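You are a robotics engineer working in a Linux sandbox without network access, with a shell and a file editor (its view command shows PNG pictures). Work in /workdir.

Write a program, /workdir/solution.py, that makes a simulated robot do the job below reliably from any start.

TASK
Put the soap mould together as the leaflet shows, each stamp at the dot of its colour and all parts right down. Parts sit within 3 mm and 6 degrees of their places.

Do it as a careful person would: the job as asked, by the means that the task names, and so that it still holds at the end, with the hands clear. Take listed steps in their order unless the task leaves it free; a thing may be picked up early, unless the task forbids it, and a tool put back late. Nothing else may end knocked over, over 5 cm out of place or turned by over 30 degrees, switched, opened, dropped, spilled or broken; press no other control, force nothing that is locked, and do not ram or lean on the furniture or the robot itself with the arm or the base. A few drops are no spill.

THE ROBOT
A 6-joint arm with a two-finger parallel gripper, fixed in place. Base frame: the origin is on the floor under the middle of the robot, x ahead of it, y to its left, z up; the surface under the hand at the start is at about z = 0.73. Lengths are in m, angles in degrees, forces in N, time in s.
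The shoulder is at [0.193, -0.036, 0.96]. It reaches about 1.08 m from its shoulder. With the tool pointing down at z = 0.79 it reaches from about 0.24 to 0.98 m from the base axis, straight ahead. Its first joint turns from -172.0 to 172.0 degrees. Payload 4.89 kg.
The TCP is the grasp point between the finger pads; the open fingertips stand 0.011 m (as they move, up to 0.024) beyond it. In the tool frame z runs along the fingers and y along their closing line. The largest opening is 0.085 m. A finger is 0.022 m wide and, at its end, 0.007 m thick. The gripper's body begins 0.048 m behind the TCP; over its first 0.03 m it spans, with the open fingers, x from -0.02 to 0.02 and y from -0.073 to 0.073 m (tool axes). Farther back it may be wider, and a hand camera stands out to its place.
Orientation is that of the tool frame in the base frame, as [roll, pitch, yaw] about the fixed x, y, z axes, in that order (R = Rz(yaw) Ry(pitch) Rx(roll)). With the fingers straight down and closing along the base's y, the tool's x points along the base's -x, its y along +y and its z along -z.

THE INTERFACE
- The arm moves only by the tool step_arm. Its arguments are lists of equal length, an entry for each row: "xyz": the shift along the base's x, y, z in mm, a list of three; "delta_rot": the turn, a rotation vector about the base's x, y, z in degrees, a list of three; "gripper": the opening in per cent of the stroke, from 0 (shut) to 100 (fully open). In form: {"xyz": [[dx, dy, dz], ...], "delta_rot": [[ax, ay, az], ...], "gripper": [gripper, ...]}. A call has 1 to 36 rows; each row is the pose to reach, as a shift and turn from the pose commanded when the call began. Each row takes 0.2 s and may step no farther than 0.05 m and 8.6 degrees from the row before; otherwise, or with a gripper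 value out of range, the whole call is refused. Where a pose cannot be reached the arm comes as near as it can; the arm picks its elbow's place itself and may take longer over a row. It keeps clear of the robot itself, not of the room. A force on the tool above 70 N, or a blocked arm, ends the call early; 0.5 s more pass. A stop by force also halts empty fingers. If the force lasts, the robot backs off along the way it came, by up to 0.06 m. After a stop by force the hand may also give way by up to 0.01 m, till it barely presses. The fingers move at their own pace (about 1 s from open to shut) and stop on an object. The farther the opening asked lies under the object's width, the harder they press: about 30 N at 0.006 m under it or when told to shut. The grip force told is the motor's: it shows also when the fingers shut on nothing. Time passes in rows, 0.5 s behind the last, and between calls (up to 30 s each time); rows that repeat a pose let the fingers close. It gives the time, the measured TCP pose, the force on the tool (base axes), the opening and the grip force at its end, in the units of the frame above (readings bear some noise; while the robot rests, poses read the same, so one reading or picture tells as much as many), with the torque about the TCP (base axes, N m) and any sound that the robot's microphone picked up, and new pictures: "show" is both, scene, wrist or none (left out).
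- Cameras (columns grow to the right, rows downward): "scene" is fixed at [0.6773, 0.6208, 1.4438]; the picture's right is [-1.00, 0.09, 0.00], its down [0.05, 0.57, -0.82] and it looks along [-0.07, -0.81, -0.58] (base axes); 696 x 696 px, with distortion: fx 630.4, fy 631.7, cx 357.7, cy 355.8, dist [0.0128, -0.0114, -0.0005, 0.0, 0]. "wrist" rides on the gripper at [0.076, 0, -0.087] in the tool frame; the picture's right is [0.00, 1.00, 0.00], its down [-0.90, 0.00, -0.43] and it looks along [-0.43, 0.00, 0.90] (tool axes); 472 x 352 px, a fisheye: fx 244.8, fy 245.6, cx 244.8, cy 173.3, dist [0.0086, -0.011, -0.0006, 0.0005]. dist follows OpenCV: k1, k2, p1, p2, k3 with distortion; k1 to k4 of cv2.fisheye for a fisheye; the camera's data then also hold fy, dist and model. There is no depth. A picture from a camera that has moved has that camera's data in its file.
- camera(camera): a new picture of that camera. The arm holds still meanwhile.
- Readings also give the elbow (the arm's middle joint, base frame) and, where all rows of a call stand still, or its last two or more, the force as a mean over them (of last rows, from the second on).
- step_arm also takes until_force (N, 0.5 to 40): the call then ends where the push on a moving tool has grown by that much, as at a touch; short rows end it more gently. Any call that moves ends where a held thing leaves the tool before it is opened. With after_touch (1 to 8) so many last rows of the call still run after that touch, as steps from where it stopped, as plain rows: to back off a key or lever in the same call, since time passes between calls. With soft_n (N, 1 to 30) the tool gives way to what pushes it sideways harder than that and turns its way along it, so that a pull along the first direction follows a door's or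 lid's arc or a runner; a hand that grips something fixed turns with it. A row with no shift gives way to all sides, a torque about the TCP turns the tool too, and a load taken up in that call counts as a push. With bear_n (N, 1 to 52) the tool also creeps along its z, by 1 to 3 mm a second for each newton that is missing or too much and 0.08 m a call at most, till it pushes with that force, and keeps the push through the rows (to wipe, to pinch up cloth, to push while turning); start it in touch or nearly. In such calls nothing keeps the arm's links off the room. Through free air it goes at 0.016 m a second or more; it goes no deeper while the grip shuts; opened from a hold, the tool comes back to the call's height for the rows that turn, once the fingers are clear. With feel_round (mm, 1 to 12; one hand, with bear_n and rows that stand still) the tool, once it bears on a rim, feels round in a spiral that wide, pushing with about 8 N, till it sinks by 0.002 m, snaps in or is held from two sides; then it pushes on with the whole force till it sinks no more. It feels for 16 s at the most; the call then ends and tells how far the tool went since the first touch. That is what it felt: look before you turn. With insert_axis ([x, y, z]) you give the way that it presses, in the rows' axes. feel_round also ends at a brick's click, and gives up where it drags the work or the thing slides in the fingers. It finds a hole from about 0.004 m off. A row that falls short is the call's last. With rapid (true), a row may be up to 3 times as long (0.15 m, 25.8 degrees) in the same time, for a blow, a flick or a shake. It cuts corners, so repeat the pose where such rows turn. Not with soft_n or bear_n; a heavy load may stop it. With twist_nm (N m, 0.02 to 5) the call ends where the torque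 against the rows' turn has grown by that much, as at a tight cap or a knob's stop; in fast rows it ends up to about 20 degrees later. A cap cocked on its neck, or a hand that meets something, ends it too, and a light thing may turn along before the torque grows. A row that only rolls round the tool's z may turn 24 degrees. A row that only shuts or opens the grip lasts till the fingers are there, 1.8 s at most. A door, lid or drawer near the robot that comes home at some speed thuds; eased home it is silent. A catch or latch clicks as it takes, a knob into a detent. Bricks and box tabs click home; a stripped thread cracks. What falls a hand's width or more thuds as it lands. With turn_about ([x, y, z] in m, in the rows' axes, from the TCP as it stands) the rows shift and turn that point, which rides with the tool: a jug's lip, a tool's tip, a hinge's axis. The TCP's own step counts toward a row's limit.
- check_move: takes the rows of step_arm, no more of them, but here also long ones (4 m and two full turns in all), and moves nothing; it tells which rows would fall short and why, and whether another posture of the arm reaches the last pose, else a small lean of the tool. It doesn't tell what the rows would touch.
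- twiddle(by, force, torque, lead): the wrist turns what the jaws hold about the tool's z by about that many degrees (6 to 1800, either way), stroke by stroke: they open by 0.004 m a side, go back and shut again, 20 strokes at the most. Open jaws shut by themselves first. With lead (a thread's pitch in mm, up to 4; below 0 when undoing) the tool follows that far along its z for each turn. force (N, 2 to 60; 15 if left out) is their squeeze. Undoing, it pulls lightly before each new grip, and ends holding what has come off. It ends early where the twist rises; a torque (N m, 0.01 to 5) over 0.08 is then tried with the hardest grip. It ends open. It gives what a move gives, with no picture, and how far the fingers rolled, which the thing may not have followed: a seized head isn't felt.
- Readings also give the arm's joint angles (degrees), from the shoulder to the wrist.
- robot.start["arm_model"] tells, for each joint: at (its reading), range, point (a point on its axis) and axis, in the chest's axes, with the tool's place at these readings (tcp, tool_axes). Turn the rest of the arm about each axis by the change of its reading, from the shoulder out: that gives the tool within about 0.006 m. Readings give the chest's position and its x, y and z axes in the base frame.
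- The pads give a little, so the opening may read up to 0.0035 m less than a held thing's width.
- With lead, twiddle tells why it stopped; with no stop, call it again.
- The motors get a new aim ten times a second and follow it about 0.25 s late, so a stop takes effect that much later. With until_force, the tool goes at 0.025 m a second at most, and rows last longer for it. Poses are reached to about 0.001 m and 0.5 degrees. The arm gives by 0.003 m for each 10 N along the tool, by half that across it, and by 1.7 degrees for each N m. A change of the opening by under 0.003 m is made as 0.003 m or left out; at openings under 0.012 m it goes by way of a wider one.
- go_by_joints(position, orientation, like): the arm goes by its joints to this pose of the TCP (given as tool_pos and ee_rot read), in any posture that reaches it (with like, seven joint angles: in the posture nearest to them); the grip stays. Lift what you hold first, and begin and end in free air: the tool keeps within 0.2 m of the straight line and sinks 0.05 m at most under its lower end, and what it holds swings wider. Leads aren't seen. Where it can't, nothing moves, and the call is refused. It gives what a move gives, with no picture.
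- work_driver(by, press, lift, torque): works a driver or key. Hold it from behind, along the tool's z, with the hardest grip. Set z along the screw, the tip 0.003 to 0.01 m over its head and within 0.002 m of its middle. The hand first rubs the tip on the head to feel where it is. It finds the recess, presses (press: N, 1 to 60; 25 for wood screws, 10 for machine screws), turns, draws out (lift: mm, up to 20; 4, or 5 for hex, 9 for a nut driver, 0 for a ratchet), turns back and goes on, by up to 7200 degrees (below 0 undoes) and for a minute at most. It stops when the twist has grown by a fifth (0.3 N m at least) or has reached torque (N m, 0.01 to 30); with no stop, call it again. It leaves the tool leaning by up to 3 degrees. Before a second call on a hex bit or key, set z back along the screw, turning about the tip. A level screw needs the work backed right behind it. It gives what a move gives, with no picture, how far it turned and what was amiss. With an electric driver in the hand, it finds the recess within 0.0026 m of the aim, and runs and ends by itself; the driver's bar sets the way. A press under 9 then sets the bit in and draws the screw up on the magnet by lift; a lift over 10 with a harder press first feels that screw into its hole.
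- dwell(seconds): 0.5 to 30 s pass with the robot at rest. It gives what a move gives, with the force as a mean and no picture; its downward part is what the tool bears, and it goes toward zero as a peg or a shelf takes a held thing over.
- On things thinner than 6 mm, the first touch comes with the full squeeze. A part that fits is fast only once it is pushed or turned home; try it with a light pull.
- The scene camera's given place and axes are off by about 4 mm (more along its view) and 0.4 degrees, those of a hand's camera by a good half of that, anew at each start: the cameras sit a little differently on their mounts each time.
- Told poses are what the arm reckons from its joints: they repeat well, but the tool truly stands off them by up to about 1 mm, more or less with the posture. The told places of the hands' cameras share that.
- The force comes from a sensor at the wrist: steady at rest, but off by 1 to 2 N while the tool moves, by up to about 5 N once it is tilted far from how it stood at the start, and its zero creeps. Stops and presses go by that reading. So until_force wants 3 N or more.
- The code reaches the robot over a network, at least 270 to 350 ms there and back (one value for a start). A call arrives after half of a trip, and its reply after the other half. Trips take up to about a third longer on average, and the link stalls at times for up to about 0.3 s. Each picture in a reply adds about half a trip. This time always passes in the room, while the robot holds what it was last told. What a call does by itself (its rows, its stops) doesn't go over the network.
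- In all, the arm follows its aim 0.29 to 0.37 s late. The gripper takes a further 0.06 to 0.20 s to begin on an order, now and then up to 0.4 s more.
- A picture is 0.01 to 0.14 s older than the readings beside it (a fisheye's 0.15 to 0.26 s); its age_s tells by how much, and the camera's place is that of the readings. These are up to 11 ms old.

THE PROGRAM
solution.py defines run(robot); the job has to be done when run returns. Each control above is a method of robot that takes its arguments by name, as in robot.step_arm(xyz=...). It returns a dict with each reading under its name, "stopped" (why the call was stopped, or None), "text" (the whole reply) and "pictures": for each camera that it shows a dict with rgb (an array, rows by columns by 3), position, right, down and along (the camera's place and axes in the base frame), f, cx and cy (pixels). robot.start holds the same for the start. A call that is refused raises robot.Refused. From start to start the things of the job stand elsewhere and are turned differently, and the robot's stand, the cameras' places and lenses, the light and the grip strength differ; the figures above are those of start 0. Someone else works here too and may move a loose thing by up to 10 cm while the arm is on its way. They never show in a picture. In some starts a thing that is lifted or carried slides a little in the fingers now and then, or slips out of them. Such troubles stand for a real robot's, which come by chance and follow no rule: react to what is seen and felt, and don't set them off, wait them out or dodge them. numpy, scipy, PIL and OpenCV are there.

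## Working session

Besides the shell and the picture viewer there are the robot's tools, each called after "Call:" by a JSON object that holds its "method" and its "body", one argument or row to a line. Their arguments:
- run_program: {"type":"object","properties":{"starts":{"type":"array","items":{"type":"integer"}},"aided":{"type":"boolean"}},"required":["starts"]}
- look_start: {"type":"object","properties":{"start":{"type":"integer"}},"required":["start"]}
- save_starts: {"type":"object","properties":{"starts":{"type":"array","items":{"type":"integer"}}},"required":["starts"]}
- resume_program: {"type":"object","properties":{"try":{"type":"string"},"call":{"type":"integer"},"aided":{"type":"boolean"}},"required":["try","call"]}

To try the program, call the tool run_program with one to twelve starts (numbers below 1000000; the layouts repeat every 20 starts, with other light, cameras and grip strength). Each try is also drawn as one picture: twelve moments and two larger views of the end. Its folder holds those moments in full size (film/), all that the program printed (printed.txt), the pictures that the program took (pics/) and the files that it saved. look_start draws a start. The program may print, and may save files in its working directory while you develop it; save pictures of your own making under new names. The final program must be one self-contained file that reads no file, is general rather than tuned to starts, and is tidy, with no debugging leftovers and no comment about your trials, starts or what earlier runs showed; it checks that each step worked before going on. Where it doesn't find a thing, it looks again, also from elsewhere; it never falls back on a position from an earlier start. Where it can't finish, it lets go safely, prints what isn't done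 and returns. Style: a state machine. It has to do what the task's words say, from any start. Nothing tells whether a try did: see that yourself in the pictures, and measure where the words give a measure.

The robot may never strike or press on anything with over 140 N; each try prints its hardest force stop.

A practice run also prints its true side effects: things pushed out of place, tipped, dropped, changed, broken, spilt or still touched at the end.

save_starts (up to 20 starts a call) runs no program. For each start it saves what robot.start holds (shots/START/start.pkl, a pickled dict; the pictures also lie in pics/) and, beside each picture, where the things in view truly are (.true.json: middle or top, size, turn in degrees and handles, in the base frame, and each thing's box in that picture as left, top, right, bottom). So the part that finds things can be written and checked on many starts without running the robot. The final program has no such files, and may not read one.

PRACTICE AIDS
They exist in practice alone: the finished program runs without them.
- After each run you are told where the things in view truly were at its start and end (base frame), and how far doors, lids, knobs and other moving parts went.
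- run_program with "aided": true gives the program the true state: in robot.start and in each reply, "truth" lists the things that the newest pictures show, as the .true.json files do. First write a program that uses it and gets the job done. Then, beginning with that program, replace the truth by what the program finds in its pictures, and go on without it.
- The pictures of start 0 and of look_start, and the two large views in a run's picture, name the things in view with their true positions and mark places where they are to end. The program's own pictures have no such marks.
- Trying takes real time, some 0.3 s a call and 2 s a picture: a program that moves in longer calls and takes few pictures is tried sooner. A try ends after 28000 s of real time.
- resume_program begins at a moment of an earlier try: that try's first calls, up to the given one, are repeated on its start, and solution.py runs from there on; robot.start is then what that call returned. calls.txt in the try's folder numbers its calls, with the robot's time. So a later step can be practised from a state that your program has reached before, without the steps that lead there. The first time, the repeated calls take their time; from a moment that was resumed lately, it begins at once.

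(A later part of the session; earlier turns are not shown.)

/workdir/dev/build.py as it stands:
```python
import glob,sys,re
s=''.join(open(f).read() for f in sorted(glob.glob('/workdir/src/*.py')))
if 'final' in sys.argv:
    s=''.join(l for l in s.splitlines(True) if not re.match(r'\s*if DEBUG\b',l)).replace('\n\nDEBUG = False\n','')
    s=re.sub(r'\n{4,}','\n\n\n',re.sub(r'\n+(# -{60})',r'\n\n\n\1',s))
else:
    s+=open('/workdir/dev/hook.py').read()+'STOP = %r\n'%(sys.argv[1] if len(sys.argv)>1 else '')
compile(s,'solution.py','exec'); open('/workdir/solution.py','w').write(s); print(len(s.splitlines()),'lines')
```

```bash
cd /workdir; python3 dev/build.py final; awk 'length>120' solution.py | wc -l; grep -n -i "DEBUG\|truth\|open(\|pickle\|start [0-9]\|trial" solution.py; wc solution.py; python3 -m pyflakes solution.py 2>&1 | head; sed -n 1,330p solution.py
```

```text
2271 lines
0
  2271  13561 115070 solution.py
python3.13: No module named pyflakes
"""Puts the soap mould together as its leaflet shows.

The hand camera is calibrated on the mould bed. Every thing is found by its colour and then
placed exactly by fitting the edges of its shape. A state machine takes the parts in the
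leaflet's order, turns over or fetches those that cannot be taken as they lie, lines each one up
with its seat by sight, lowers it under a force guard and checks it before going on.

Lengths are in mm. A pose is a 4 x 4 matrix.
"""
import contextlib
import copy
import functools
import itertools
from dataclasses import dataclass, replace

import cv2
import numpy as np
from scipy import ndimage
from scipy.spatial import cKDTree
from scipy.spatial.transform import Rotation

UP = np.array([0.0, 0.0, 1.0])
inverse = np.linalg.inv


# ---------------------------------------------------------------- poses

def pose(position=(0, 0, 0), rotation=np.eye(3)):
    matrix = np.eye(4)
    matrix[:3, :3] = rotation
    matrix[:3, 3] = position
    return matrix


def shift(x=0.0, y=0.0, z=0.0):
    return pose((x, y, z))


def turn(axis, degrees):
    """A turn about the x, y or z axis."""
    return pose(rotation=Rotation.from_euler(axis, degrees, degrees=True).as_matrix())


def apply(matrix, points):
    return np.asarray(points) @ matrix[:3, :3].T + matrix[:3, 3]


def from_twist(twist):
    """The pose of a shift and a rotation vector."""
    return pose(twist[:3], cv2.Rodrigues(np.array(twist[3:], float))[0])


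def to_twist(matrix):
    return np.r_[matrix[:3, 3], Rotation.from_matrix(matrix[:3, :3]).as_rotvec()]


def gap_between(first, second):
    """The distance and the angle in degrees from one pose to another."""
    cosine = (np.sum(first[:3, :3] * second[:3, :3]) - 1) / 2
    return (np.linalg.norm(first[:3, 3] - second[:3, 3]),
            np.degrees(np.arccos(np.clip(cosine, -1, 1))))


def heading(matrix):
    return np.degrees(np.arctan2(matrix[1, 0], matrix[0, 0]))


def unit(vectors):
    return vectors / (np.linalg.norm(vectors, axis=-1, keepdims=True) + 1e-12)


def moved(matrix, offset):
    """The pose, or poses, shifted along the base axes."""
    shifted = matrix.copy()
    shifted[..., :3, 3] += offset
    return shifted


def box(x, y, z):
    """Low and high corner of a box; a single number stands for a width about zero."""
    return np.array([(-s / 2, s / 2) if np.isscalar(s) else sorted(s) for s in (x, y, z)], float).T


def corners(bounds):
    """The corners of a box or of several."""
    ends = np.array(list(itertools.product((0, 1), repeat=3)))
    return bounds[..., ends, [0, 1, 2]].reshape(-1, 3)


def transposed(matrices):
    return matrices.swapaxes(-1, -2)


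def apply_each(poses, points):
    return points @ transposed(poses[:, :3, :3]) + poses[:, None, :3, 3]


# ---------------------------------------------------------------- shapes

def grid(bounds, spacing):
    """Evenly spread points in a box, half a step in from its sides."""
    counts = np.maximum(np.round((bounds[1] - bounds[0]) / spacing), 1).astype(int)
    shares = np.stack(np.meshgrid(*[(np.arange(n) + 0.5) / n for n in counts], indexing="ij"), -1)
    return bounds[0] + shares.reshape(-1, 3) * (bounds[1] - bounds[0])


def screened(points, eye, boxes):
    """Which points have one of the boxes between them and the eye."""
    ray = eye - points
    ray[abs(ray) < 1e-9] = 1e-9
    low, high = ((boxes[None, :, end] - points[:, None]) / ray[:, None] for end in (0, 1))
    enter, leave = np.minimum(low, high).max(2), np.maximum(low, high).min(2)
    return ((leave > np.maximum(enter, 0)) & (enter < 1)).any(1)


def circle(x, y, z, radius, spacing):
    """Points on a level circle, and their outward directions."""
    angles = np.linspace(0, 2 * np.pi, max(12, int(2 * np.pi * radius / spacing)), endpoint=False)
    radial = np.c_[np.cos(angles), np.sin(angles), 0 * angles]
    return (x, y, z) + radius * radial, radial


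class Shape:
    """A solid of boxes less cuts, with rings drawn on level faces. It stands on its origin."""

    def __init__(self, solids, cuts=(), rings=(), spacing=2.5):
        self.solids, self.spacing = np.array(solids), spacing
        self.bounds = np.array([self.solids[:, 0].min(0), self.solids[:, 1].max(0)])
        self.centre, self.size = self.bounds.mean(0), self.bounds[1] - self.bounds[0]
        every = np.array(list(solids) + list(cuts))
        ticks = [np.unique(np.clip(every[:, :, a], *self.bounds[:, a])) for a in range(3)]
        middles = np.stack(np.meshgrid(*[(t[1:] + t[:-1]) / 2 for t in ticks], indexing="ij"), -1)
        inside = np.array([np.all((middles > b[0]) & (middles < b[1]), -1) for b in every])
        cells = inside[:len(solids)].any(0) & ~inside[len(solids):].any(0)
        self.boxes = self._merge(cells, ticks)
        lines = list(self._lines(cells, ticks, spacing))
        for x, y, z, radius, side in rings:
            points, radial = circle(x, y, z, radius, spacing)
            lines.append((points, np.cross(UP, radial), side * UP, side * UP))
        self.lines = self._table(lines)
        self.skin, self.normals = self.surface(self.solids, 0.05, 2 * spacing)
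        self.halo = self.surface(self.solids, 5, 2 * spacing)[0]

    @staticmethod
    def _merge(cells, ticks):
        left, boxes = cells.copy(), []
        while left.any():
            low = np.argwhere(left)[0]
            high = low + 1
            for axis in range(3):
                while high[axis] < left.shape[axis]:
                    high[axis] += 1
                    if not cells[tuple(map(slice, low, high))].all():
                        high[axis] -= 1
                        break
            left[tuple(map(slice, low, high))] = False
            boxes.append([[t[i] for t, i in zip(ticks, end)] for end in (low, high)])
        return np.array(boxes)

    @staticmethod
    def _lines(cells, ticks, spacing):
        """The convex edges: their points, direction and the normals of both faces."""
        axes = np.eye(3)
        for axis, a, b in ((0, 1, 2), (1, 2, 0), (2, 0, 1)):
            padded = np.pad(cells, 1).transpose(axis, a, b)
            for i, j in np.ndindex(len(ticks[a]), len(ticks[b])):
                around = padded[:, i:i + 2, j:j + 2]
                convex = around.sum((1, 2)) == 1
                for start, end in np.flatnonzero(np.diff(convex.astype(int))).reshape(-1, 2):
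                    ends = np.zeros((2, 3))
                    ends[:, axis] = ticks[axis][[start, end]] + (1, -1)
                    ends[:, a], ends[:, b] = ticks[a][i], ticks[b][j]
                    signs = 1 - 2 * np.argwhere(around[start + 1])[0]
                    if ends[1, axis] > ends[0, axis]:
                        yield grid(ends, spacing), axes[axis], signs[0] * axes[a], signs[1] * axes[b]

    @staticmethod
    def _table(lines):
        """Point, direction, first normal, second normal and line number of every edge sample."""
        return [np.concatenate(column) for column in zip(*(
            [*np.broadcast_arrays(*line), np.full(len(line[0]), number)]
            for number, line in enumerate(lines)))]

    @staticmethod
    def surface(solids, grow, spacing):
        """Points on the outside of boxes that have grown by so much, and their normals."""
        grown, patches = solids + [[-grow], [grow]], []
        for solid, axis, end in itertools.product(grown, range(3), (0, 1)):
            face = solid.copy()
            face[:, axis] = solid[end, axis]
            if np.sort(face[1] - face[0])[1] > 3:
                patches.append(np.broadcast_arrays(grid(face, spacing), np.eye(3)[axis] * (2 * end - 1)))
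        points, normals = np.concatenate(patches, 1)
        buried = np.all((points[:, None] > grown[:, 0] + 0.01) & (points[:, None] < grown[:, 1] - 0.01), 2).any(1)
        return points[~buried], normals[~buried]

    def lines_from(self, eye):
        return self.lines

    def edges(self, eye):
        """The edge samples that the eye sees: point, direction, outward, on the outline, line number."""
        points, along, first, second, numbers = self.lines_from(eye)
        facing = sum((np.sum(normal * (eye - points), 1) > 0) * 1 for normal in (first, second))
        outward = first + second
        seen = np.flatnonzero(facing > 0)
        seen = seen[~screened(points[seen] + 0.03 * outward[seen], eye, self.boxes)]
        return points[seen], along[seen], outward[seen], facing[seen] == 1, numbers[seen]


class Round(Shape):
    """Cylinders (radius, bottom, top) about the z axis; the first is bare metal, the rest is coloured."""

    def __init__(self, cylinders, spacing=1.5):
        super().__init__([box(2 * r, 2 * r, (low, high)) for r, low, high in cylinders], spacing=spacing)
        self.cylinders = cylinders
        self.boxes = self.boxes * (0.7, 0.7, 1)
        coloured = self.solids[1:] * (0.71, 0.71, 1)
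        self.skin, self.normals = self.surface(coloured, 0.05, 2 * spacing)
        self.halo = self.surface(coloured, 7, 2 * spacing)[0]

    def lines_from(self, eye):
        toward = unit(eye * (1, 1, 0))
        side = np.cross(UP, toward)
        lines = []
        for radius, low, high in self.cylinders:
            for sign in (1, -1):
                points = grid(box(0, 0, (low, high)), self.spacing) + sign * radius * side
                lines.append((points, UP, sign * side + toward, sign * side - toward))
            for height, normal in ((low, -UP), (high, UP)):
                points, radial = circle(0, 0, height, radius, self.spacing)
                lines.append((points, np.cross(UP, radial), radial, normal))
        return self._table(lines)


def with_lead(x, y, top, lead=1.5, rise=2.0):
    """A block whose bottom edges are chamfered."""
    return [box(x, y, (rise, top)), box(x - 2 * lead, y - 2 * lead, (0, rise))]


POCKETS = (-72, -24, 24, 72)
SLOTS = (0, -48, 48)
BED_TOP, GROOVE_FLOOR, GROOVE_Y, HOLE_X, END_X, DOT_Y = 22, 17, 36, 124, 100, -55

BED = Shape([box(300, 130, (0, BED_TOP))],
            [box((x - 15.5, x + 15.5), 41, (GROOVE_FLOOR, BED_TOP)) for x in POCKETS]
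            + [box(277, (y - 8.5, y + 8.5), (GROOVE_FLOOR, BED_TOP)) for y in (-GROOVE_Y, GROOVE_Y)],
            [(x, DOT_Y, BED_TOP, 7, 1) for x in POCKETS]
            + [(x, y, GROOVE_FLOOR, 3.5, 1) for x in (-HOLE_X, HOLE_X) for y in (-GROOVE_Y, GROOVE_Y)],
            spacing=4)
STAMP = Shape([box(41.6, 53.6, (6, 14))] + with_lead(30, 40, 6), spacing=2)
LONG_WALL = Shape(with_lead(276, 16, 45),
                  [box((x - 2.5, x + 2.5), (3, 8), (0, 45)) for x in SLOTS]
                  + [box((x - 6.5, x + 6.5), y, (0, 45))
                     for x in (-END_X, END_X) for y in ((3, 8), (-8, -5.5))],
                  [(x, 0, z, 3.5, side) for x in (-HOLE_X, HOLE_X) for z, side in ((0, -1), (45, 1))],
                  spacing=3)
SHORT_WALL = Shape(with_lead(12, 65, 40, lead=2, rise=2.5), spacing=2)
DIVIDER = Shape(with_lead(4, 65, 40, lead=1) + [box(4, 26, (40, 56))], spacing=2)
YOKE = Shape([box(11.6, 93.6, (23.5, 32)), box(8.6, 93.6, (22, 23.5))]
             + [block + (0, y, 0) for y in (-44.3, 44.3) for block in with_lead(11.6, 5, 23.5)], spacing=2)
PIN = Round([(2.8, 2, 53.5), (8.4, 53.5, 68.5), (5.8, 68.5, 71)])
PIN_HEAD = np.array([0, 0, 61.0])
PIN_RESTS = np.array([UP, (0, 0.9945, 0.1045)])     # which way is up when it stands and when it lies
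BOARD_TOP = 12
PLATE = box(230, 290, (0, BOARD_TOP))
STAMP_BOARD = Shape([PLATE, box(170, (10, 90), (BOARD_TOP, 26)), box(200, (118, 142), (BOARD_TOP, 37))], spacing=6)
WALL_BOARD = Shape([PLATE] + [box((75, 95), (y - 40, y + 40), (BOARD_TOP, 24)) for y in (-70, 70)], spacing=6)


# ---------------------------------------------------------------- seeing

@dataclass(eq=False)
class Thing:
    shape: Shape
    colour: str
    pose: np.ndarray

    @property
    def centre(self):
        return apply(self.pose, self.shape.centre)

    @property
    def heart(self):
        """The middle of its coloured surface."""
        return apply(self.pose, self.shape.skin.mean(0))

    @property
    def name(self):
        return name_of(self.shape, self.colour)

    def at(self, place):
        return Thing(self.shape, self.colour, place)

    def is_a(self, shape, colour):
        return self.shape is shape and self.colour == colour


# Tints against the grey table top, as log(red / green) and log(green / blue): each colour runs
# from its pale look under glare to its deep look in shade, with a spread to either side.
TINTS = {
    "table": ((-0.015, 0.0), (0.0, -0.005), 0.018),
    "white": ((0.025, 0.055), (0.03, 0.12), 0.02),
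    "board": ((-0.04, 0.115), (-0.11, 0.27), 0.022),
    "bed": ((0.2, 0.14), (0.42, 0.41), 0.024),
    "wood": ((0.18, 0.23), (0.35, 0.58), 0.024),
    "yellow": ((0.06, 0.45), (0.42, 2.2), 0.1),
    "green": ((-0.3, 0.25), (-0.8, 0.65), 0.06),
    "purple": ((0.13, -0.22), (0.38, -0.62), 0.05),
    "pink": ((0.13, -0.08), (0.52, -0.09), 0.03),
    "red": ((0.55, 0.04), (1.3, 0.22), 0.07),
}


def tint(rgb, grey):
    return -np.diff(np.log((rgb + 4.0) / (grey + 4.0)))


class Camera:
    """What is learnt about the hand camera: its place on its mount and its colour cast."""

    def __init__(self):
        self.mount = np.eye(4)
        self.balance(np.full(3, 128.0), doubt=0.05)

    def balance(self, grey, doubt=0.0):
        """Tabulates the chance of each colour for every pixel value, given the table's grey."""
        rgb = grid(box(*[(0, 256)] * 3), 4).astype(np.float32)
        tints, noise = tint(rgb, grey), np.hypot(1.3 / (rgb.min(1) + 4), doubt)
        odds = {}
        for colour, (pale, deep, spread) in TINTS.items():
```

```bash
cd /workdir; sed -n 1668,1960p solution.py
```

```text
        far = abs(joints - self.model.solve(start)[0]) @ (0, 0, 0, 0.1, 0.1, 0.15)
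        if spin is not None:
            far = (joints[:, 5] - np.radians(spin)) ** 2 * 4
        need = self.NEED[np.minimum(self.times_seen, len(self.NEED) - 1)]
        best = np.argmax((self.worth * self.novelty) @ need * np.exp(-far - strain(self.model, self.tools) / 4))
        seen = self.worth[best] > 0.3
        apart = np.linalg.norm(self.rays - self.rays[best], axis=2) / 0.7
        self.novelty = np.where(seen, np.minimum(self.novelty, apart), self.novelty)
        self.times_seen += seen
        return self.tools[best]


# ---------------------------------------------------------------- the job

GUARD = 5.0                 # N: a push that ends a careful move
SEATED = (1.8, 1.7, 4.0)    # mm aside, mm too high, degrees: what counts as sitting in its seat
UNSEATED = (3.0, 3.0, 6.0)  # and what, seen from farther off, calls for a closer look
HOPS = ((0, 0), (2.5, 0), (-2.5, 0), (0, 2.5), (0, -2.5), (5, 0), (-5, 0))      # where a pin's hole is felt for
MOST_SETBACKS, MOST_IN_A_ROW = 45, 14
BED_COLOURS = ("bed", "wood", *STAMP_COLOURS)
RIGHT_THERE = (1, 1, 1, 1.5, 1.5, 1.5)
IN_ITS_SEAT = (1, 1, 1, 0.3, 0.3, 1)
RIGHT_DOWN = (0.3, 0.3, 0.001, 0.001, 0.001, 0.5)
IN_A_RACK = (1, 1, 0.1, 0.3, 0.3, 1)
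ABOUT_THERE = (3, 3, 3, 5, 5, 5)


class Setback(Exception):
    """A step did not work out. It may name the state to go on with."""

    def __init__(self, trouble, then=None):
        super().__init__(trouble)
        self.then = then


class Job:
    """The state machine. Each state is a method that does one step, checks it and returns the next state."""

    def __init__(self, robot):
        self.robot, self.arm, self.camera = robot, Arm(robot), Camera()
        self.sample = View(robot.start["pictures"]["wrist"], self.arm.tool, 85, self.camera)
        self.eye = inverse(self.arm.tool) @ self.sample.pose
        self.random = np.random.default_rng(0)
        self.bed = self.table = self.frame = None
        self.boards, self.loose, self.seats = [], [], []
        self.part = self.move = None        # the part in work and its planned transfer
        self.views = []                     # the latest views of it
        self.held = self.trace = None       # the part in the hand, in the tool frame, and its edges as last seen
        self.setbacks = self.in_a_row = 0   # in all, and since a part last went home
        self.misses = 0                     # setbacks with the present grip
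        self.stops = 0                      # stops on the table since a part last went home

    def run(self):
        state = self.find_bed
        while state:
            try:
                state = state()
            except (Setback, self.robot.Refused, ValueError) as trouble:    # the last: a fit that has no answer
                print(f"{state.__name__}: {trouble}")
                self.setbacks, self.in_a_row, self.misses = self.setbacks + 1, self.in_a_row + 1, self.misses + 1
                hopeful = self.setbacks < MOST_SETBACKS and self.in_a_row < MOST_IN_A_ROW
                state = (getattr(trouble, "then", None) or self.recover) if hopeful else self.finish

    # ------------------------------------------------ what is known

    @property
    def mould(self):
        return [self.bed] + [seat.part for seat in self.seats if seat.part] if self.bed else []

    @property
    def others(self):
        """Everything on the table but the part in work."""
        return [thing for thing in self.mould + self.boards + self.loose if thing is not self.part]

    @property
    def hand(self):
        return Hand(self.arm.opening, self.held)

    @property
    def load(self):
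        """The held part where it is now."""
        return self.held.at(self.arm.tool @ self.held.pose)

    @property
    def target(self):
        """Where the held part is to go."""
        return self.move.seat.nearest(self.load, self.bed) if self.move.seat else self.move.target

    def space(self, *more):
        return Space(self.arm.model, self.table, self.others + list(more))

    def open_seats(self, part=None):
        """The empty seats of the leaflet's current step that the part fits."""
        empty = [seat for seat in self.seats if not seat.part]
        return [seat for seat in empty if seat.step == empty[0].step
                and (part is None or part.is_a(seat.shape, seat.colour))]

    def planner(self):
        return Planner(self.space(), self.bed, self.open_seats(self.part), 0.7 * self.in_a_row, self.random)

    def tool_for(self, height, aside=(0, 0, 0)):
        """The tool pose that holds the part so high over its target, and so far aside along the base axes."""
        return moved(self.target, UP * height + aside) @ inverse(self.held.pose)

    def still_to_go(self):
        """How high the held part's worst corner is over its target."""
        points = corners(self.part.shape.bounds)
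        return np.max((apply(self.load.pose, points) - apply(self.target, points))[:, 2])

    def on_mould(self, thing):
        return np.all(abs(apply(inverse(self.bed.pose), thing.centre)[:2]) < BED.size[:2] / 2)

    def in_hole(self, part):
        """Whether the part is a pin with its head over a hole of the rack or of the mould."""
        holes = self.racked(PIN) + [self.bed.pose @ seat.place for seat in self.seats if seat.shape is PIN]
        offsets = apply(part.pose, PIN_HEAD) - apply_each(np.array(holes), PIN_HEAD[None])[:, 0]
        return part.shape is PIN and np.any((np.linalg.norm(offsets[:, :2], axis=1) < 6) & (offsets[:, 2] > -4))

    def racked(self, shape):
        """The poses in which the racks hold such parts."""
        return [board.pose @ place for owner, place in RACK_PLACES
                for board in self.boards if board.shape is STAMP_BOARD and owner is shape]

    def built_in(self, seat):
        """Whether later parts hold the seat's part in, so that it is not to be taken out again."""
        return (seat.shape in (STAMP, LONG_WALL, SHORT_WALL)
                and any(other.part and other.step > seat.step for other in self.seats))

    def count_in(self):
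        """Counts the part in work as done if the latest views show it in an open seat, and nowhere better."""
        part, others = self.part, self.others
        seat = next((seat for seat in self.open_seats(part) if seat.misfit(part, self.bed)[0] < 12), None)
        if not seat:
            return False
        home = seat.nearest(part, self.bed)
        if part.shape in (STAMP, LONG_WALL) and not self.built_in(seat):
            seen = (face_checked if part.shape is STAMP else slots_checked)(part.at(home), self.views, others)
            if seat.misfit(seen, self.bed)[2] > 90:
                part.pose = seen.pose
                return False
        down = best_fit(part, [home], self.views, others, RIGHT_DOWN)
        rival = best_fit(part, [part.pose, *home @ near_misses(part.shape)], self.views, others, IN_ITS_SEAT)
        share, part.pose = rival if rival[0] > down[0] + 0.06 else down
        seat.askew = share < 0.44 or any(seat.misfit(part, self.bed) > np.add(SEATED, 0.15 * min(self.in_a_row, 5)))
        if colour_share(part, self.views, others)[0] < 0.1 or seat.askew and not self.built_in(seat):
            return False
        part.pose = home
        self.loose.remove(part)
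        seat.part, self.part, self.in_a_row, self.stops = part, None, 0, 0
        return True

    # ------------------------------------------------ moving

    def expect(self, arrived, trouble):
        """Raises a setback if the held part is gone or a move ended early."""
        self.check_grip()
        if not arrived:
            raise Setback(f"{trouble} ({self.arm.stopped or 'out of reach'})")

    def check_grip(self):
        if self.held and self.arm.opening < self.move.width - 2.2:
            self.held = None
            self.arm.set_jaws(self.move.width + 6)
            raise Setback(f"the {self.part.name} slipped out of the fingers")

    def rise(self, floor=OVERHEAD):
        """Lifts the hand till all of it and its load are above the floor."""
        tool = self.arm.tool
        lift = floor - self.hand.least(lowest, tool[None])[0]
        if lift > 1:
            self.arm.go(self.space().raised(tool, tool[2, 3] + lift, self.hand), step=25)
            self.expect(self.arm.tool[2, 3] > tool[2, 3] + lift - 10, "stopped while rising")

    def travel(self, goal):
        """Goes to the goal over everything, and feels its way down where it ends among things."""
        lying = [self.part] if self.part and not self.held else []
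        path = self.space(*lying).route(self.arm.tool, goal, self.hand)
        if path is None:
            self.rise(OVERHEAD + 30 * min(self.in_a_row, 5))
            raise Setback("no free way")
        high = np.flatnonzero(self.hand.least(lowest, path) > OVERHEAD - 14)
        split = high[-1] + 1 if len(high) else 0
        self.expect(self.arm.follow(path[:split]), "stopped on the way")
        self.expect(self.arm.run(path[split:], until_force=GUARD + 1), "touched something on the way down")

    def descend(self):
        """Lowers the held part slowly, straight down, till it touches."""
        self.arm.go(moved(self.arm.tool, -UP * max(self.still_to_go() + 4, 2)), step=1, until_force=GUARD)
        self.check_grip()

    def wiggle(self, radius, offset):
        """Presses the held part down lightly and moves it round in a spiral, till it drops off what it stands on."""
        tool = self.tool_for((self.load.centre - self.held.at(self.target).centre)[2], offset)
        frame, steps = shift(*self.load.centre), np.arange(1, 37)
        reach = np.interp(steps, (0, 4, 28, 33, 36), (0, 0.4, 1, 1, 0)) * radius
        yaw = min(1.5, 70 * radius / self.part.shape.size[:2].max()) * np.sin(steps * np.pi / 3)
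        press = np.minimum(steps, 2.2 if self.part.shape is PIN else 3)
        self.arm.run([frame @ shift(r * np.sin(a), r * np.cos(a), -z) @ turn("z", angle) @ inverse(frame) @ tool
                      for r, a, z, angle in zip(reach, steps * np.pi / 4, press, yaw)])
        self.check_grip()

    def open_hand(self):
        if self.arm.jaws < 85 and not self.held:
            self.rise()
            self.arm.set_jaws(85)

    def let_go(self, play):
        self.part.pose, self.held = self.load.pose, None
        self.arm.set_jaws(max(self.move.width, self.arm.opening) + play)
        clear = self.arm.tool @ shift(z=-APPROACH)
        self.arm.go(clear, step=12)
        self.expect(gap_between(self.arm.tool, clear)[0] < APPROACH / 3, "stopped while drawing back")

    # ------------------------------------------------ looking

    def look(self):
        picture = self.robot.camera(camera="wrist")["pictures"]["wrist"]
        view = View(picture, self.arm.tool, self.arm.opening, self.camera)
        self.arm.tool = view.told @ inverse(self.eye)
        return view

    def outlooks(self, space, points, aims, distance):
        self.open_hand()
        outlooks = Outlooks(space, self.hand, self.sample, self.eye, points, aims, distance, self.random)
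        if not len(outlooks.tools):
            raise Setback("no place to look from")
        return outlooks

    def look_from(self, tool):
        self.travel(tool)
        view = self.look()
        if self.held:
            view.leave_out(self.load)
        return view

    def look_at(self, thing, distance=185, spins=(None, None)):
        """Views of a thing from different sides."""
        skin = apply(thing.pose, thing.shape.skin)
        points = self.random.choice(skin[skin[:, 2] >= np.median(skin[:, 2])], 24)
        hiding = [other for other in self.others if other is not thing]
        outlooks = self.outlooks(Space(self.arm.model, self.table, hiding), points, [points.mean(0)], distance)
        return [self.look_from(outlooks.pick(self.arm.tool, spin)) for spin in spins]

    def look_round(self, count):
        """Views that together cover the table."""
        points = apply(self.frame, grid(box(1300, (-300, 260), 20), 45))
        if self.table:
            points = points[self.table.read(self.table.inside, points) > 0]
        outlooks = self.outlooks(self.space(), points, apply(self.frame, grid(box(1200, (-250, 150), 0), 100)), 330)
        if not self.table:      # it is not known yet what stands behind the bed
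            hands = apply_each(inverse(self.frame) @ outlooks.tools, corners(hand_boxes(85)))
            outlooks.worth[hands[..., 1].max(1) > 190] = 0
        tools = [outlooks.pick(self.arm.tool, 0) for _ in range(count)]
        tools.sort(key=lambda tool: apply(inverse(self.frame), tool[:3, 3])[0])
        if gap_between(tools[0], self.arm.tool)[0] > gap_between(tools[-1], self.arm.tool)[0]:
            tools.reverse()
        return [self.look_from(tool) for tool in tools]

    def follow_bed(self, views, others, slack=LEVEL):
        """Refines the place of the bed with all that sits on it; says whether the views bear it out."""
        if not views:
            return False
        group = [thing.at(thing.pose) for thing in self.mould]
        align(group, views, others, (8, *NEAR), slack)
        shares, counts = np.array([edge_share(thing, views, [*others, *(t for t in group if t is not thing)])
                                   for thing in group]).T
        if shares @ counts < max(0.38 * counts.sum(), 40):
            return False
        for thing, refined in zip(self.mould, group):
            thing.pose = refined.pose
        return True

    def locate_bed(self, views):
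        """Follows the bed, or looks for it anew if it has been moved, with all that sits on it."""
        if self.follow_bed(views_of(self.bed, views), []):
            return
        place = flat_places(BED, BED_COLOURS, views, Plan(self.bed.pose, 720, 600, 4))[0][1]
        place = min((place @ half for half in HALF_TURNS), key=lambda p: gap_between(p, self.bed.pose)[1])
        motion = place @ inverse(self.bed.pose)
        for thing in self.mould:
            thing.pose = motion @ thing.pose
        if not self.follow_bed(views_of(self.bed, views), []):
            for thing in self.mould:
                thing.pose = inverse(motion) @ thing.pose
            raise Setback("the bed is not seen clearly")

    def measure_part(self, reaches, slack):
        """Fits the part in work to the latest views of it; says how well they bear it out."""
        part, others = self.part, self.others
        align([part], self.views, others, reaches, slack)
        settled = righted(part, part.pose[:3, 2], self.views, others) if self.in_hole(part) else None
        part.pose = (settled or levelled(part, self.views, others)).pose
        return credit(part, self.views, others)
```

```bash
cd /workdir; sed -n 1960,2271p solution.py
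```

```text
        return credit(part, self.views, others)

    def follow_part(self):
        """Makes sure with a new view that the part in work lies where it did, and refines its pose."""
        self.views.append(self.look())
        if confirmed(self.part, self.views[-1:], self.others, RIGHT_THERE, least=0.12) is None:
            raise Setback(f"the {self.part.name} is not where it was")
        self.measure_part((3, 2, 1.5), RIGHT_THERE)

    def follow_hold(self, slants=(0,)):
        """Takes a view; the held part counts as unmoved unless that clearly shows it slid or swung in the fingers."""
        view, seen = self.look(), Thing(self.trace, self.held.colour, self.load.pose)
        if edge_share(seen, [view], self.mould)[0] < 0.8:
            motion = motion_in_hand(seen, self.arm.tool @ between_pads(self.move.width), slants, view, self.mould)
            self.held.pose = inverse(self.arm.tool) @ motion @ seen.pose
        return view

    def follow_both(self):
        """Takes a view of the held part over the bed and refines the place of either; says if the bed is there."""
        return self.follow_bed([self.follow_hold()], [self.load], (5, 5, 0.001, 0.001, 0.001, 3))

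    def check_seats(self, views):
        """Counts those parts as loose again that the views show out of place, or not at all."""
        for seat in self.seats:
            if not seat.part or seat.doubts >= 2:
                continue
            others, near = [thing for thing in self.mould if thing is not seat.part], views_of(seat.part, views)
            seen = confirmed(seat.part, near, others, IN_ITS_SEAT, least=0.35)
            share, count = colour_share(seat.part, near, others)
            if count > 40 and share < 0.08 or seen and np.any(seat.misfit(seen, self.bed) > UNSEATED):
                print(f"the {seat.name} may not sit right")
                self.loose.append(seat.part)
                seat.part, seat.doubts = None, seat.doubts + 1

    def gather(self, search, shape, colour, count, earlier):
        """Adds the things of one sort to the loose ones: those that lie as expected, then those found anew."""
        racked = [(Thing(shape, colour, place), IN_A_RACK) for place in self.racked(shape)]
        earlier = [thing for thing in earlier if thing.is_a(shape, colour)]
        expected = racked + [(thing, ABOUT_THERE) for thing in earlier]
        while sum(thing.is_a(shape, colour) for thing in self.mould + self.loose) < count:
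            if expected:
                thing, slack = expected.pop(0)
                found = confirmed(thing, search.views, self.others, slack)
            elif not (found := search.find(shape, colour, self.others)):
                if not earlier:
                    return
                thing = earlier.pop()       # not seen from afar: worth a look from near by
                found = None if is_known(thing, self.others) else thing
            self.loose += [found] if found else []

    # ------------------------------------------------ states

    def find_bed(self):
        self.bed = None
        for bearing in np.roll((-45, 0, -85, 45, 90), -self.in_a_row):
            around = turn("z", bearing)
            view = self.look_from(around @ shift(520, 0, 1080) @ turn("y", -22) @ DOWN)
            plan = Plan(around @ shift(700, 0, TABLE_Z), 900, 1200, 6)
            score, place = flat_places(BED, BED_COLOURS, [view], plan)[0]
            if score > 0.55:
                self.bed = Thing(BED, "bed", place)
                return self.calibrate
        raise Setback("the mould bed is not in sight")

    def calibrate(self):
        """Learns the camera's colour cast and its place on its mount from the bed, and reads the dots."""
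        bed = self.bed
        self.frame = max((bed.pose @ half for half in HALF_TURNS), key=lambda p: p[:2, 1] @ p[:2, 3])
        views = self.look_at(bed, 230, spins=(-100, 0, 100))
        beside = apply(self.frame, np.vstack([grid(box(280, y, 0), 6) for y in ((-170, -85), (85, 120))]))
        self.camera.balance(np.median(np.vstack([view.colours(beside) for view in views]), 0))
        self.camera.mount = np.eye(4)
        bed.pose = flat_places(BED, BED_COLOURS, views, Plan(self.frame, 600, 420, 3))[0][1]
        align([bed], views, (), (12, 8, 6, 5, 4, 3, 3, 2, 2, 1.5, 1.5), LEVEL, calibrate=True)
        bed.pose = max((bed.pose @ half for half in HALF_TURNS), key=lambda p: read_dots(bed.at(p), views))
        align([bed], views, (), (2, 1.5, 1.5), LEVEL, calibrate=True)
        likeness, dots = read_dots(bed, views)
        if min(credit(bed, [view], ()) for view in views) < 0.4 or likeness < 0.8:
            raise Setback("the bed is not seen clearly")
        self.seats = leaflet(dots)
        return self.survey

    def survey(self):
        """Finds the bed, the boards and all loose parts anew."""
        self.part = None
        views = self.look_round(10 if self.table else 12)
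        if self.table:
            views += self.look_at(self.bed, 250)
        self.table = self.table or Table(self.frame, views)
        self.locate_bed(views)
        earlier, self.loose = self.loose, []
        self.boards = find_boards(views, self.table, self.mould)
        search = Search(views, self.table, self.random)
        for shape, colour, count in KIT:
            self.gather(search, shape, colour, count, earlier)
        if not any(map(self.on_mould, self.loose)):
            self.check_seats(views)
        return self.choose

    def choose(self):
        """Takes up the part of the leaflet's current step that is easiest, or else one that lies on the mould."""
        if not self.open_seats():
            return self.final_check
        wanted = [part for part in self.loose if self.open_seats(part)]
        if not wanted:
            raise Setback(f"no {self.open_seats()[0].name} is in sight")
        costs = []
        for part in wanted:
            self.part = part
            move = self.planner().first_move(part)
            costs.append((move.cost if move else 99) - 100 * self.on_mould(part))
        self.part = wanted[np.argmin(costs)]
        return self.inspect

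    def inspect(self):
        """Measures the part from near by and plans its transfer."""
        part, before = self.part, self.part.at(self.part.pose)
        self.views = self.look_at(part)
        if self.on_mould(part):
            self.follow_bed(self.views, [part], (5, 5, 0.001, 0.001, 0.001, 3))
            if self.count_in():
                return self.choose
        align([part], self.views, self.others, (8, 6, *NEAR), ABOUT_THERE)
        if not self.move or np.any(np.array(gap_between(part.pose, self.move.target)) > 12):
            if part.colour == "wood" and part.pose[2, 2] < 0.7:     # only its chamfer tells which way is up
                self.views += self.look_at(part, 135)
            part.pose = best_twin(levelled(part, self.views, self.others), self.views, self.others).pose
            if part.shape is LONG_WALL:
                part.pose = slots_checked(part, self.views, self.others).pose
        worth = self.measure_part((1.5,), RIGHT_THERE)
        if worth < 0.5 and not self.on_mould(part) or worth < 0.3:
            self.views += self.look_at(part, 230)
            found = Search(self.views, self.table, self.random).find(part.shape, part.colour, self.others)
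            if found and credit(found, self.views, self.others) > self.measure_part(NEAR, ABOUT_THERE):
                part.pose = found.pose
            worth = self.measure_part(NEAR, ABOUT_THERE)
        if part.shape is STAMP:
            part.pose = face_checked(part, self.views, self.others).pose
        if self.count_in():
            return self.choose
        if worth < 0.25:
            self.loose.remove(part)
            self.part = None
            raise Setback(f"the {part.name} is not where it was")
        if np.linalg.norm(part.heart - before.heart) > 20:
            raise Setback(f"the {part.name} has been moved")
        self.move = self.planner().first_move(part)
        if not self.move:
            raise Setback(f"no way to take the {part.name} as it lies", then=self.shove)
        return self.pick

    def shove(self):
        """Pushes a part that cannot be gripped out into the open, with the shut fingers."""
        push = self.planner().shove(self.part)
        if not push:
            raise Setback(f"no way to push the {self.part.name} free")
        self.rise()
        self.arm.set_jaws(0)
        self.travel(push[0])
        self.arm.go(push[1], step=2, until_force=GUARD + 2)
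        self.arm.go(push[0], step=10)
        self.rise()
        return self.survey

    def pick(self):
        part, move, arm = self.part, self.move, self.arm
        self.rise()
        arm.set_jaws(move.opening)
        self.travel(part.pose @ move.grasp @ shift(z=-APPROACH))
        self.follow_part()
        grasp = part.pose @ move.grasp
        lined_up = grasp @ shift(z=5 - APPROACH)
        arm.run([*straight(arm.tool, lined_up, 10), *straight(lined_up, grasp, 4)], until_force=GUARD)
        self.expect(gap_between(arm.tool, grasp)[0] < 2.5, "the fingers did not get there")
        self.follow_part()
        self.trace = traced(part, self.views[-1], self.others)
        missed = to_twist(inverse(arm.tool) @ part.pose @ move.grasp)
        arm.set_jaws(0)
        if not -1.2 < arm.opening - move.width < 2.2 + 0.4 * abs(move.slant):
            arm.set_jaws(move.opening)
            raise Setback(f"the fingers did not close on the {part.name}")
        self.held, self.misses = part.at(from_twist(missed * (1, 0, 1, 0, 1, 0)) @ inverse(move.grasp)), 0
        return self.lift

    def lift(self):
        slotted = self.part.shape in (PIN, DIVIDER) and self.part.pose[2, 2] > 0.9
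        way = self.part.pose[:3, 2] * 35 if slotted else UP * 18
        self.expect(self.arm.go(moved(self.arm.tool, way), step=5, until_force=20), "the part does not come up")
        self.rise()
        if self.move.slant:         # the jaws may have turned the part square to them
            self.follow_hold(np.linspace(0, self.move.slant, int(abs(self.move.slant) / 4) + 1))
            self.move.grasp = inverse(self.held.pose)
        return self.carry

    def carry(self):
        """Checks how the part sits in the fingers and brings it over the place where it goes."""
        view = self.follow_hold()
        self.trace = traced(self.load, view, ())
        grasp, move = inverse(self.held.pose), self.move
        if self.misses or gap_between(grasp, move.grasp)[1] > 5:
            planner, grasps = self.planner(), [Grasps(grasp[None], np.zeros(1), move.width, move.opening)]
            move = (planner.plan(self.part, grasps, least_stops=int(self.misses >= 2))
                    or planner.anywhere(self.load, grasps))
            if not move:
                raise Setback(f"no place to put the {self.part.name} down")
            self.move = move
        kind = KINDS[self.part.shape]
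        if not move.seat:
            self.travel(moved(move.target, UP * (20 + 10 * self.misses)) @ grasp)
            return self.set_down
        self.travel(moved(move.target, UP * (kind.entry + 30)) @ grasp)
        return self.line_up

    def set_down(self):
        """Stands the part on the table, to be taken anew."""
        self.follow_hold()
        if self.arm.go(self.tool_for(6), step=4, until_force=GUARD):
            self.descend()
        self.expect(self.still_to_go() < 7 + 10 * self.misses, "the place is not free")
        self.let_go(16)
        self.stops += 1
        if self.stops > 4:
            raise Setback(f"the {self.part.name} is still not ready for its seat", then=self.inspect)
        return self.inspect

    def line_up(self):
        """Lines the part up with its seat by sight."""
        kind = KINDS[self.part.shape]
        for height in (kind.entry + 9, kind.entry + 3.5):
            if not self.follow_both():
                raise Setback("the bed is not where it was", then=self.refind_bed)
            berth = self.target[:3, :3] @ kind.berth
            self.expect(self.arm.run(straight(self.arm.tool, self.tool_for(height + 2, berth), 5)
                                     + [self.tool_for(height, berth)], until_force=GUARD), "the way down is not free")
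        return self.insert

    def insert(self):
        """Lowers the part into its seat. It works it off a ledge, and feels round for a hole that it misses."""
        entry, pin = KINDS[self.part.shape].entry, self.part.shape is PIN
        home = 1.2 if entry < 10 else 5
        across = unit(np.cross(self.arm.tool[:3, 1], UP))
        for along, aside in HOPS if pin else HOPS[:1]:
            offset = along * across + aside * np.cross(UP, across)
            self.arm.run([self.tool_for(entry + 3, offset)] * 2)
            for radius in (2, 2.8, 3.5, 0):
                self.descend()
                if entry < 10 or self.still_to_go() > home:
                    self.follow_both()
                if self.still_to_go() < (home if radius else max(3.2, entry - 12)):
                    self.let_go(6)
                    return self.verify
                if not radius or pin and self.still_to_go() > entry - 1 and radius > 2:
                    break
                self.wiggle(radius, offset)
            self.expect(self.arm.go(moved(self.arm.tool, UP * (entry + 3 - min(self.still_to_go(), entry))), step=4),
                        "stopped while rising")
        self.misses += 1        # so that it is put down and gripped anew
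        raise Setback(f"the {self.part.name} does not go into its seat")

    def verify(self):
        """Makes sure from several sides that the part has stayed right down in its seat."""
        part = self.part
        self.views = [self.look(), *self.look_at(part)]
        self.follow_bed(self.views, [part], (2, 2, 0.001, 0.001, 0.001, 1))
        if not self.count_in():
            raise Setback(f"the {part.name} may not sit right", then=self.inspect)
        return self.choose

    def final_check(self):
        self.part = None
        views = self.look_at(self.bed, 250, spins=(None,) * 4)
        self.locate_bed(views)
        self.check_seats(views)
        if self.open_seats():
            raise Setback("the mould may not be complete", then=self.choose)
        return self.finish

    def refind_bed(self):
        """Looks for the bed, with the part in the hand."""
        self.rise()
        self.locate_bed(self.look_at(self.bed, 280))
        self.misses = min(self.misses, 1) if self.in_a_row < 4 else self.misses
        return self.carry

    def recover(self):
        """Gets the hand clear after a setback and takes up the work again."""
        if self.held and self.misses > 3:
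            self.abandon()
        self.rise()
        if self.held:
            return self.carry
        return self.survey if self.seats else self.find_bed

    def abandon(self):
        """Lowers the held part onto whatever is under it and lets go."""
        drop = lowest(self.load.pose[None], self.part.shape.solids)[0] - TABLE_Z
        self.arm.go(moved(self.arm.tool, -UP * (drop + 2)), step=3, until_force=GUARD)
        self.let_go(10)

    def finish(self):
        """Lets go of anything still held, gets the hand clear and reports."""
        with contextlib.suppress(Setback, self.robot.Refused):
            if self.held:
                self.abandon()
            self.rise(OVERHEAD + 80)
        faults = [seat.name for seat in self.seats if not seat.part or seat.askew] if self.seats else ["all of it"]
        print("Not done: " + ", ".join(faults) if faults else "The mould is put together.")
        return None


def run(robot):
    Job(robot).run()
```

```bash
cd /workdir; cp solution.py dev/final_v1.py; df -h /workdir | tail -1; du -sh runs
```

```text
/dev/vda        252G  7.0G   75G   9% /
4.7G	runs
```

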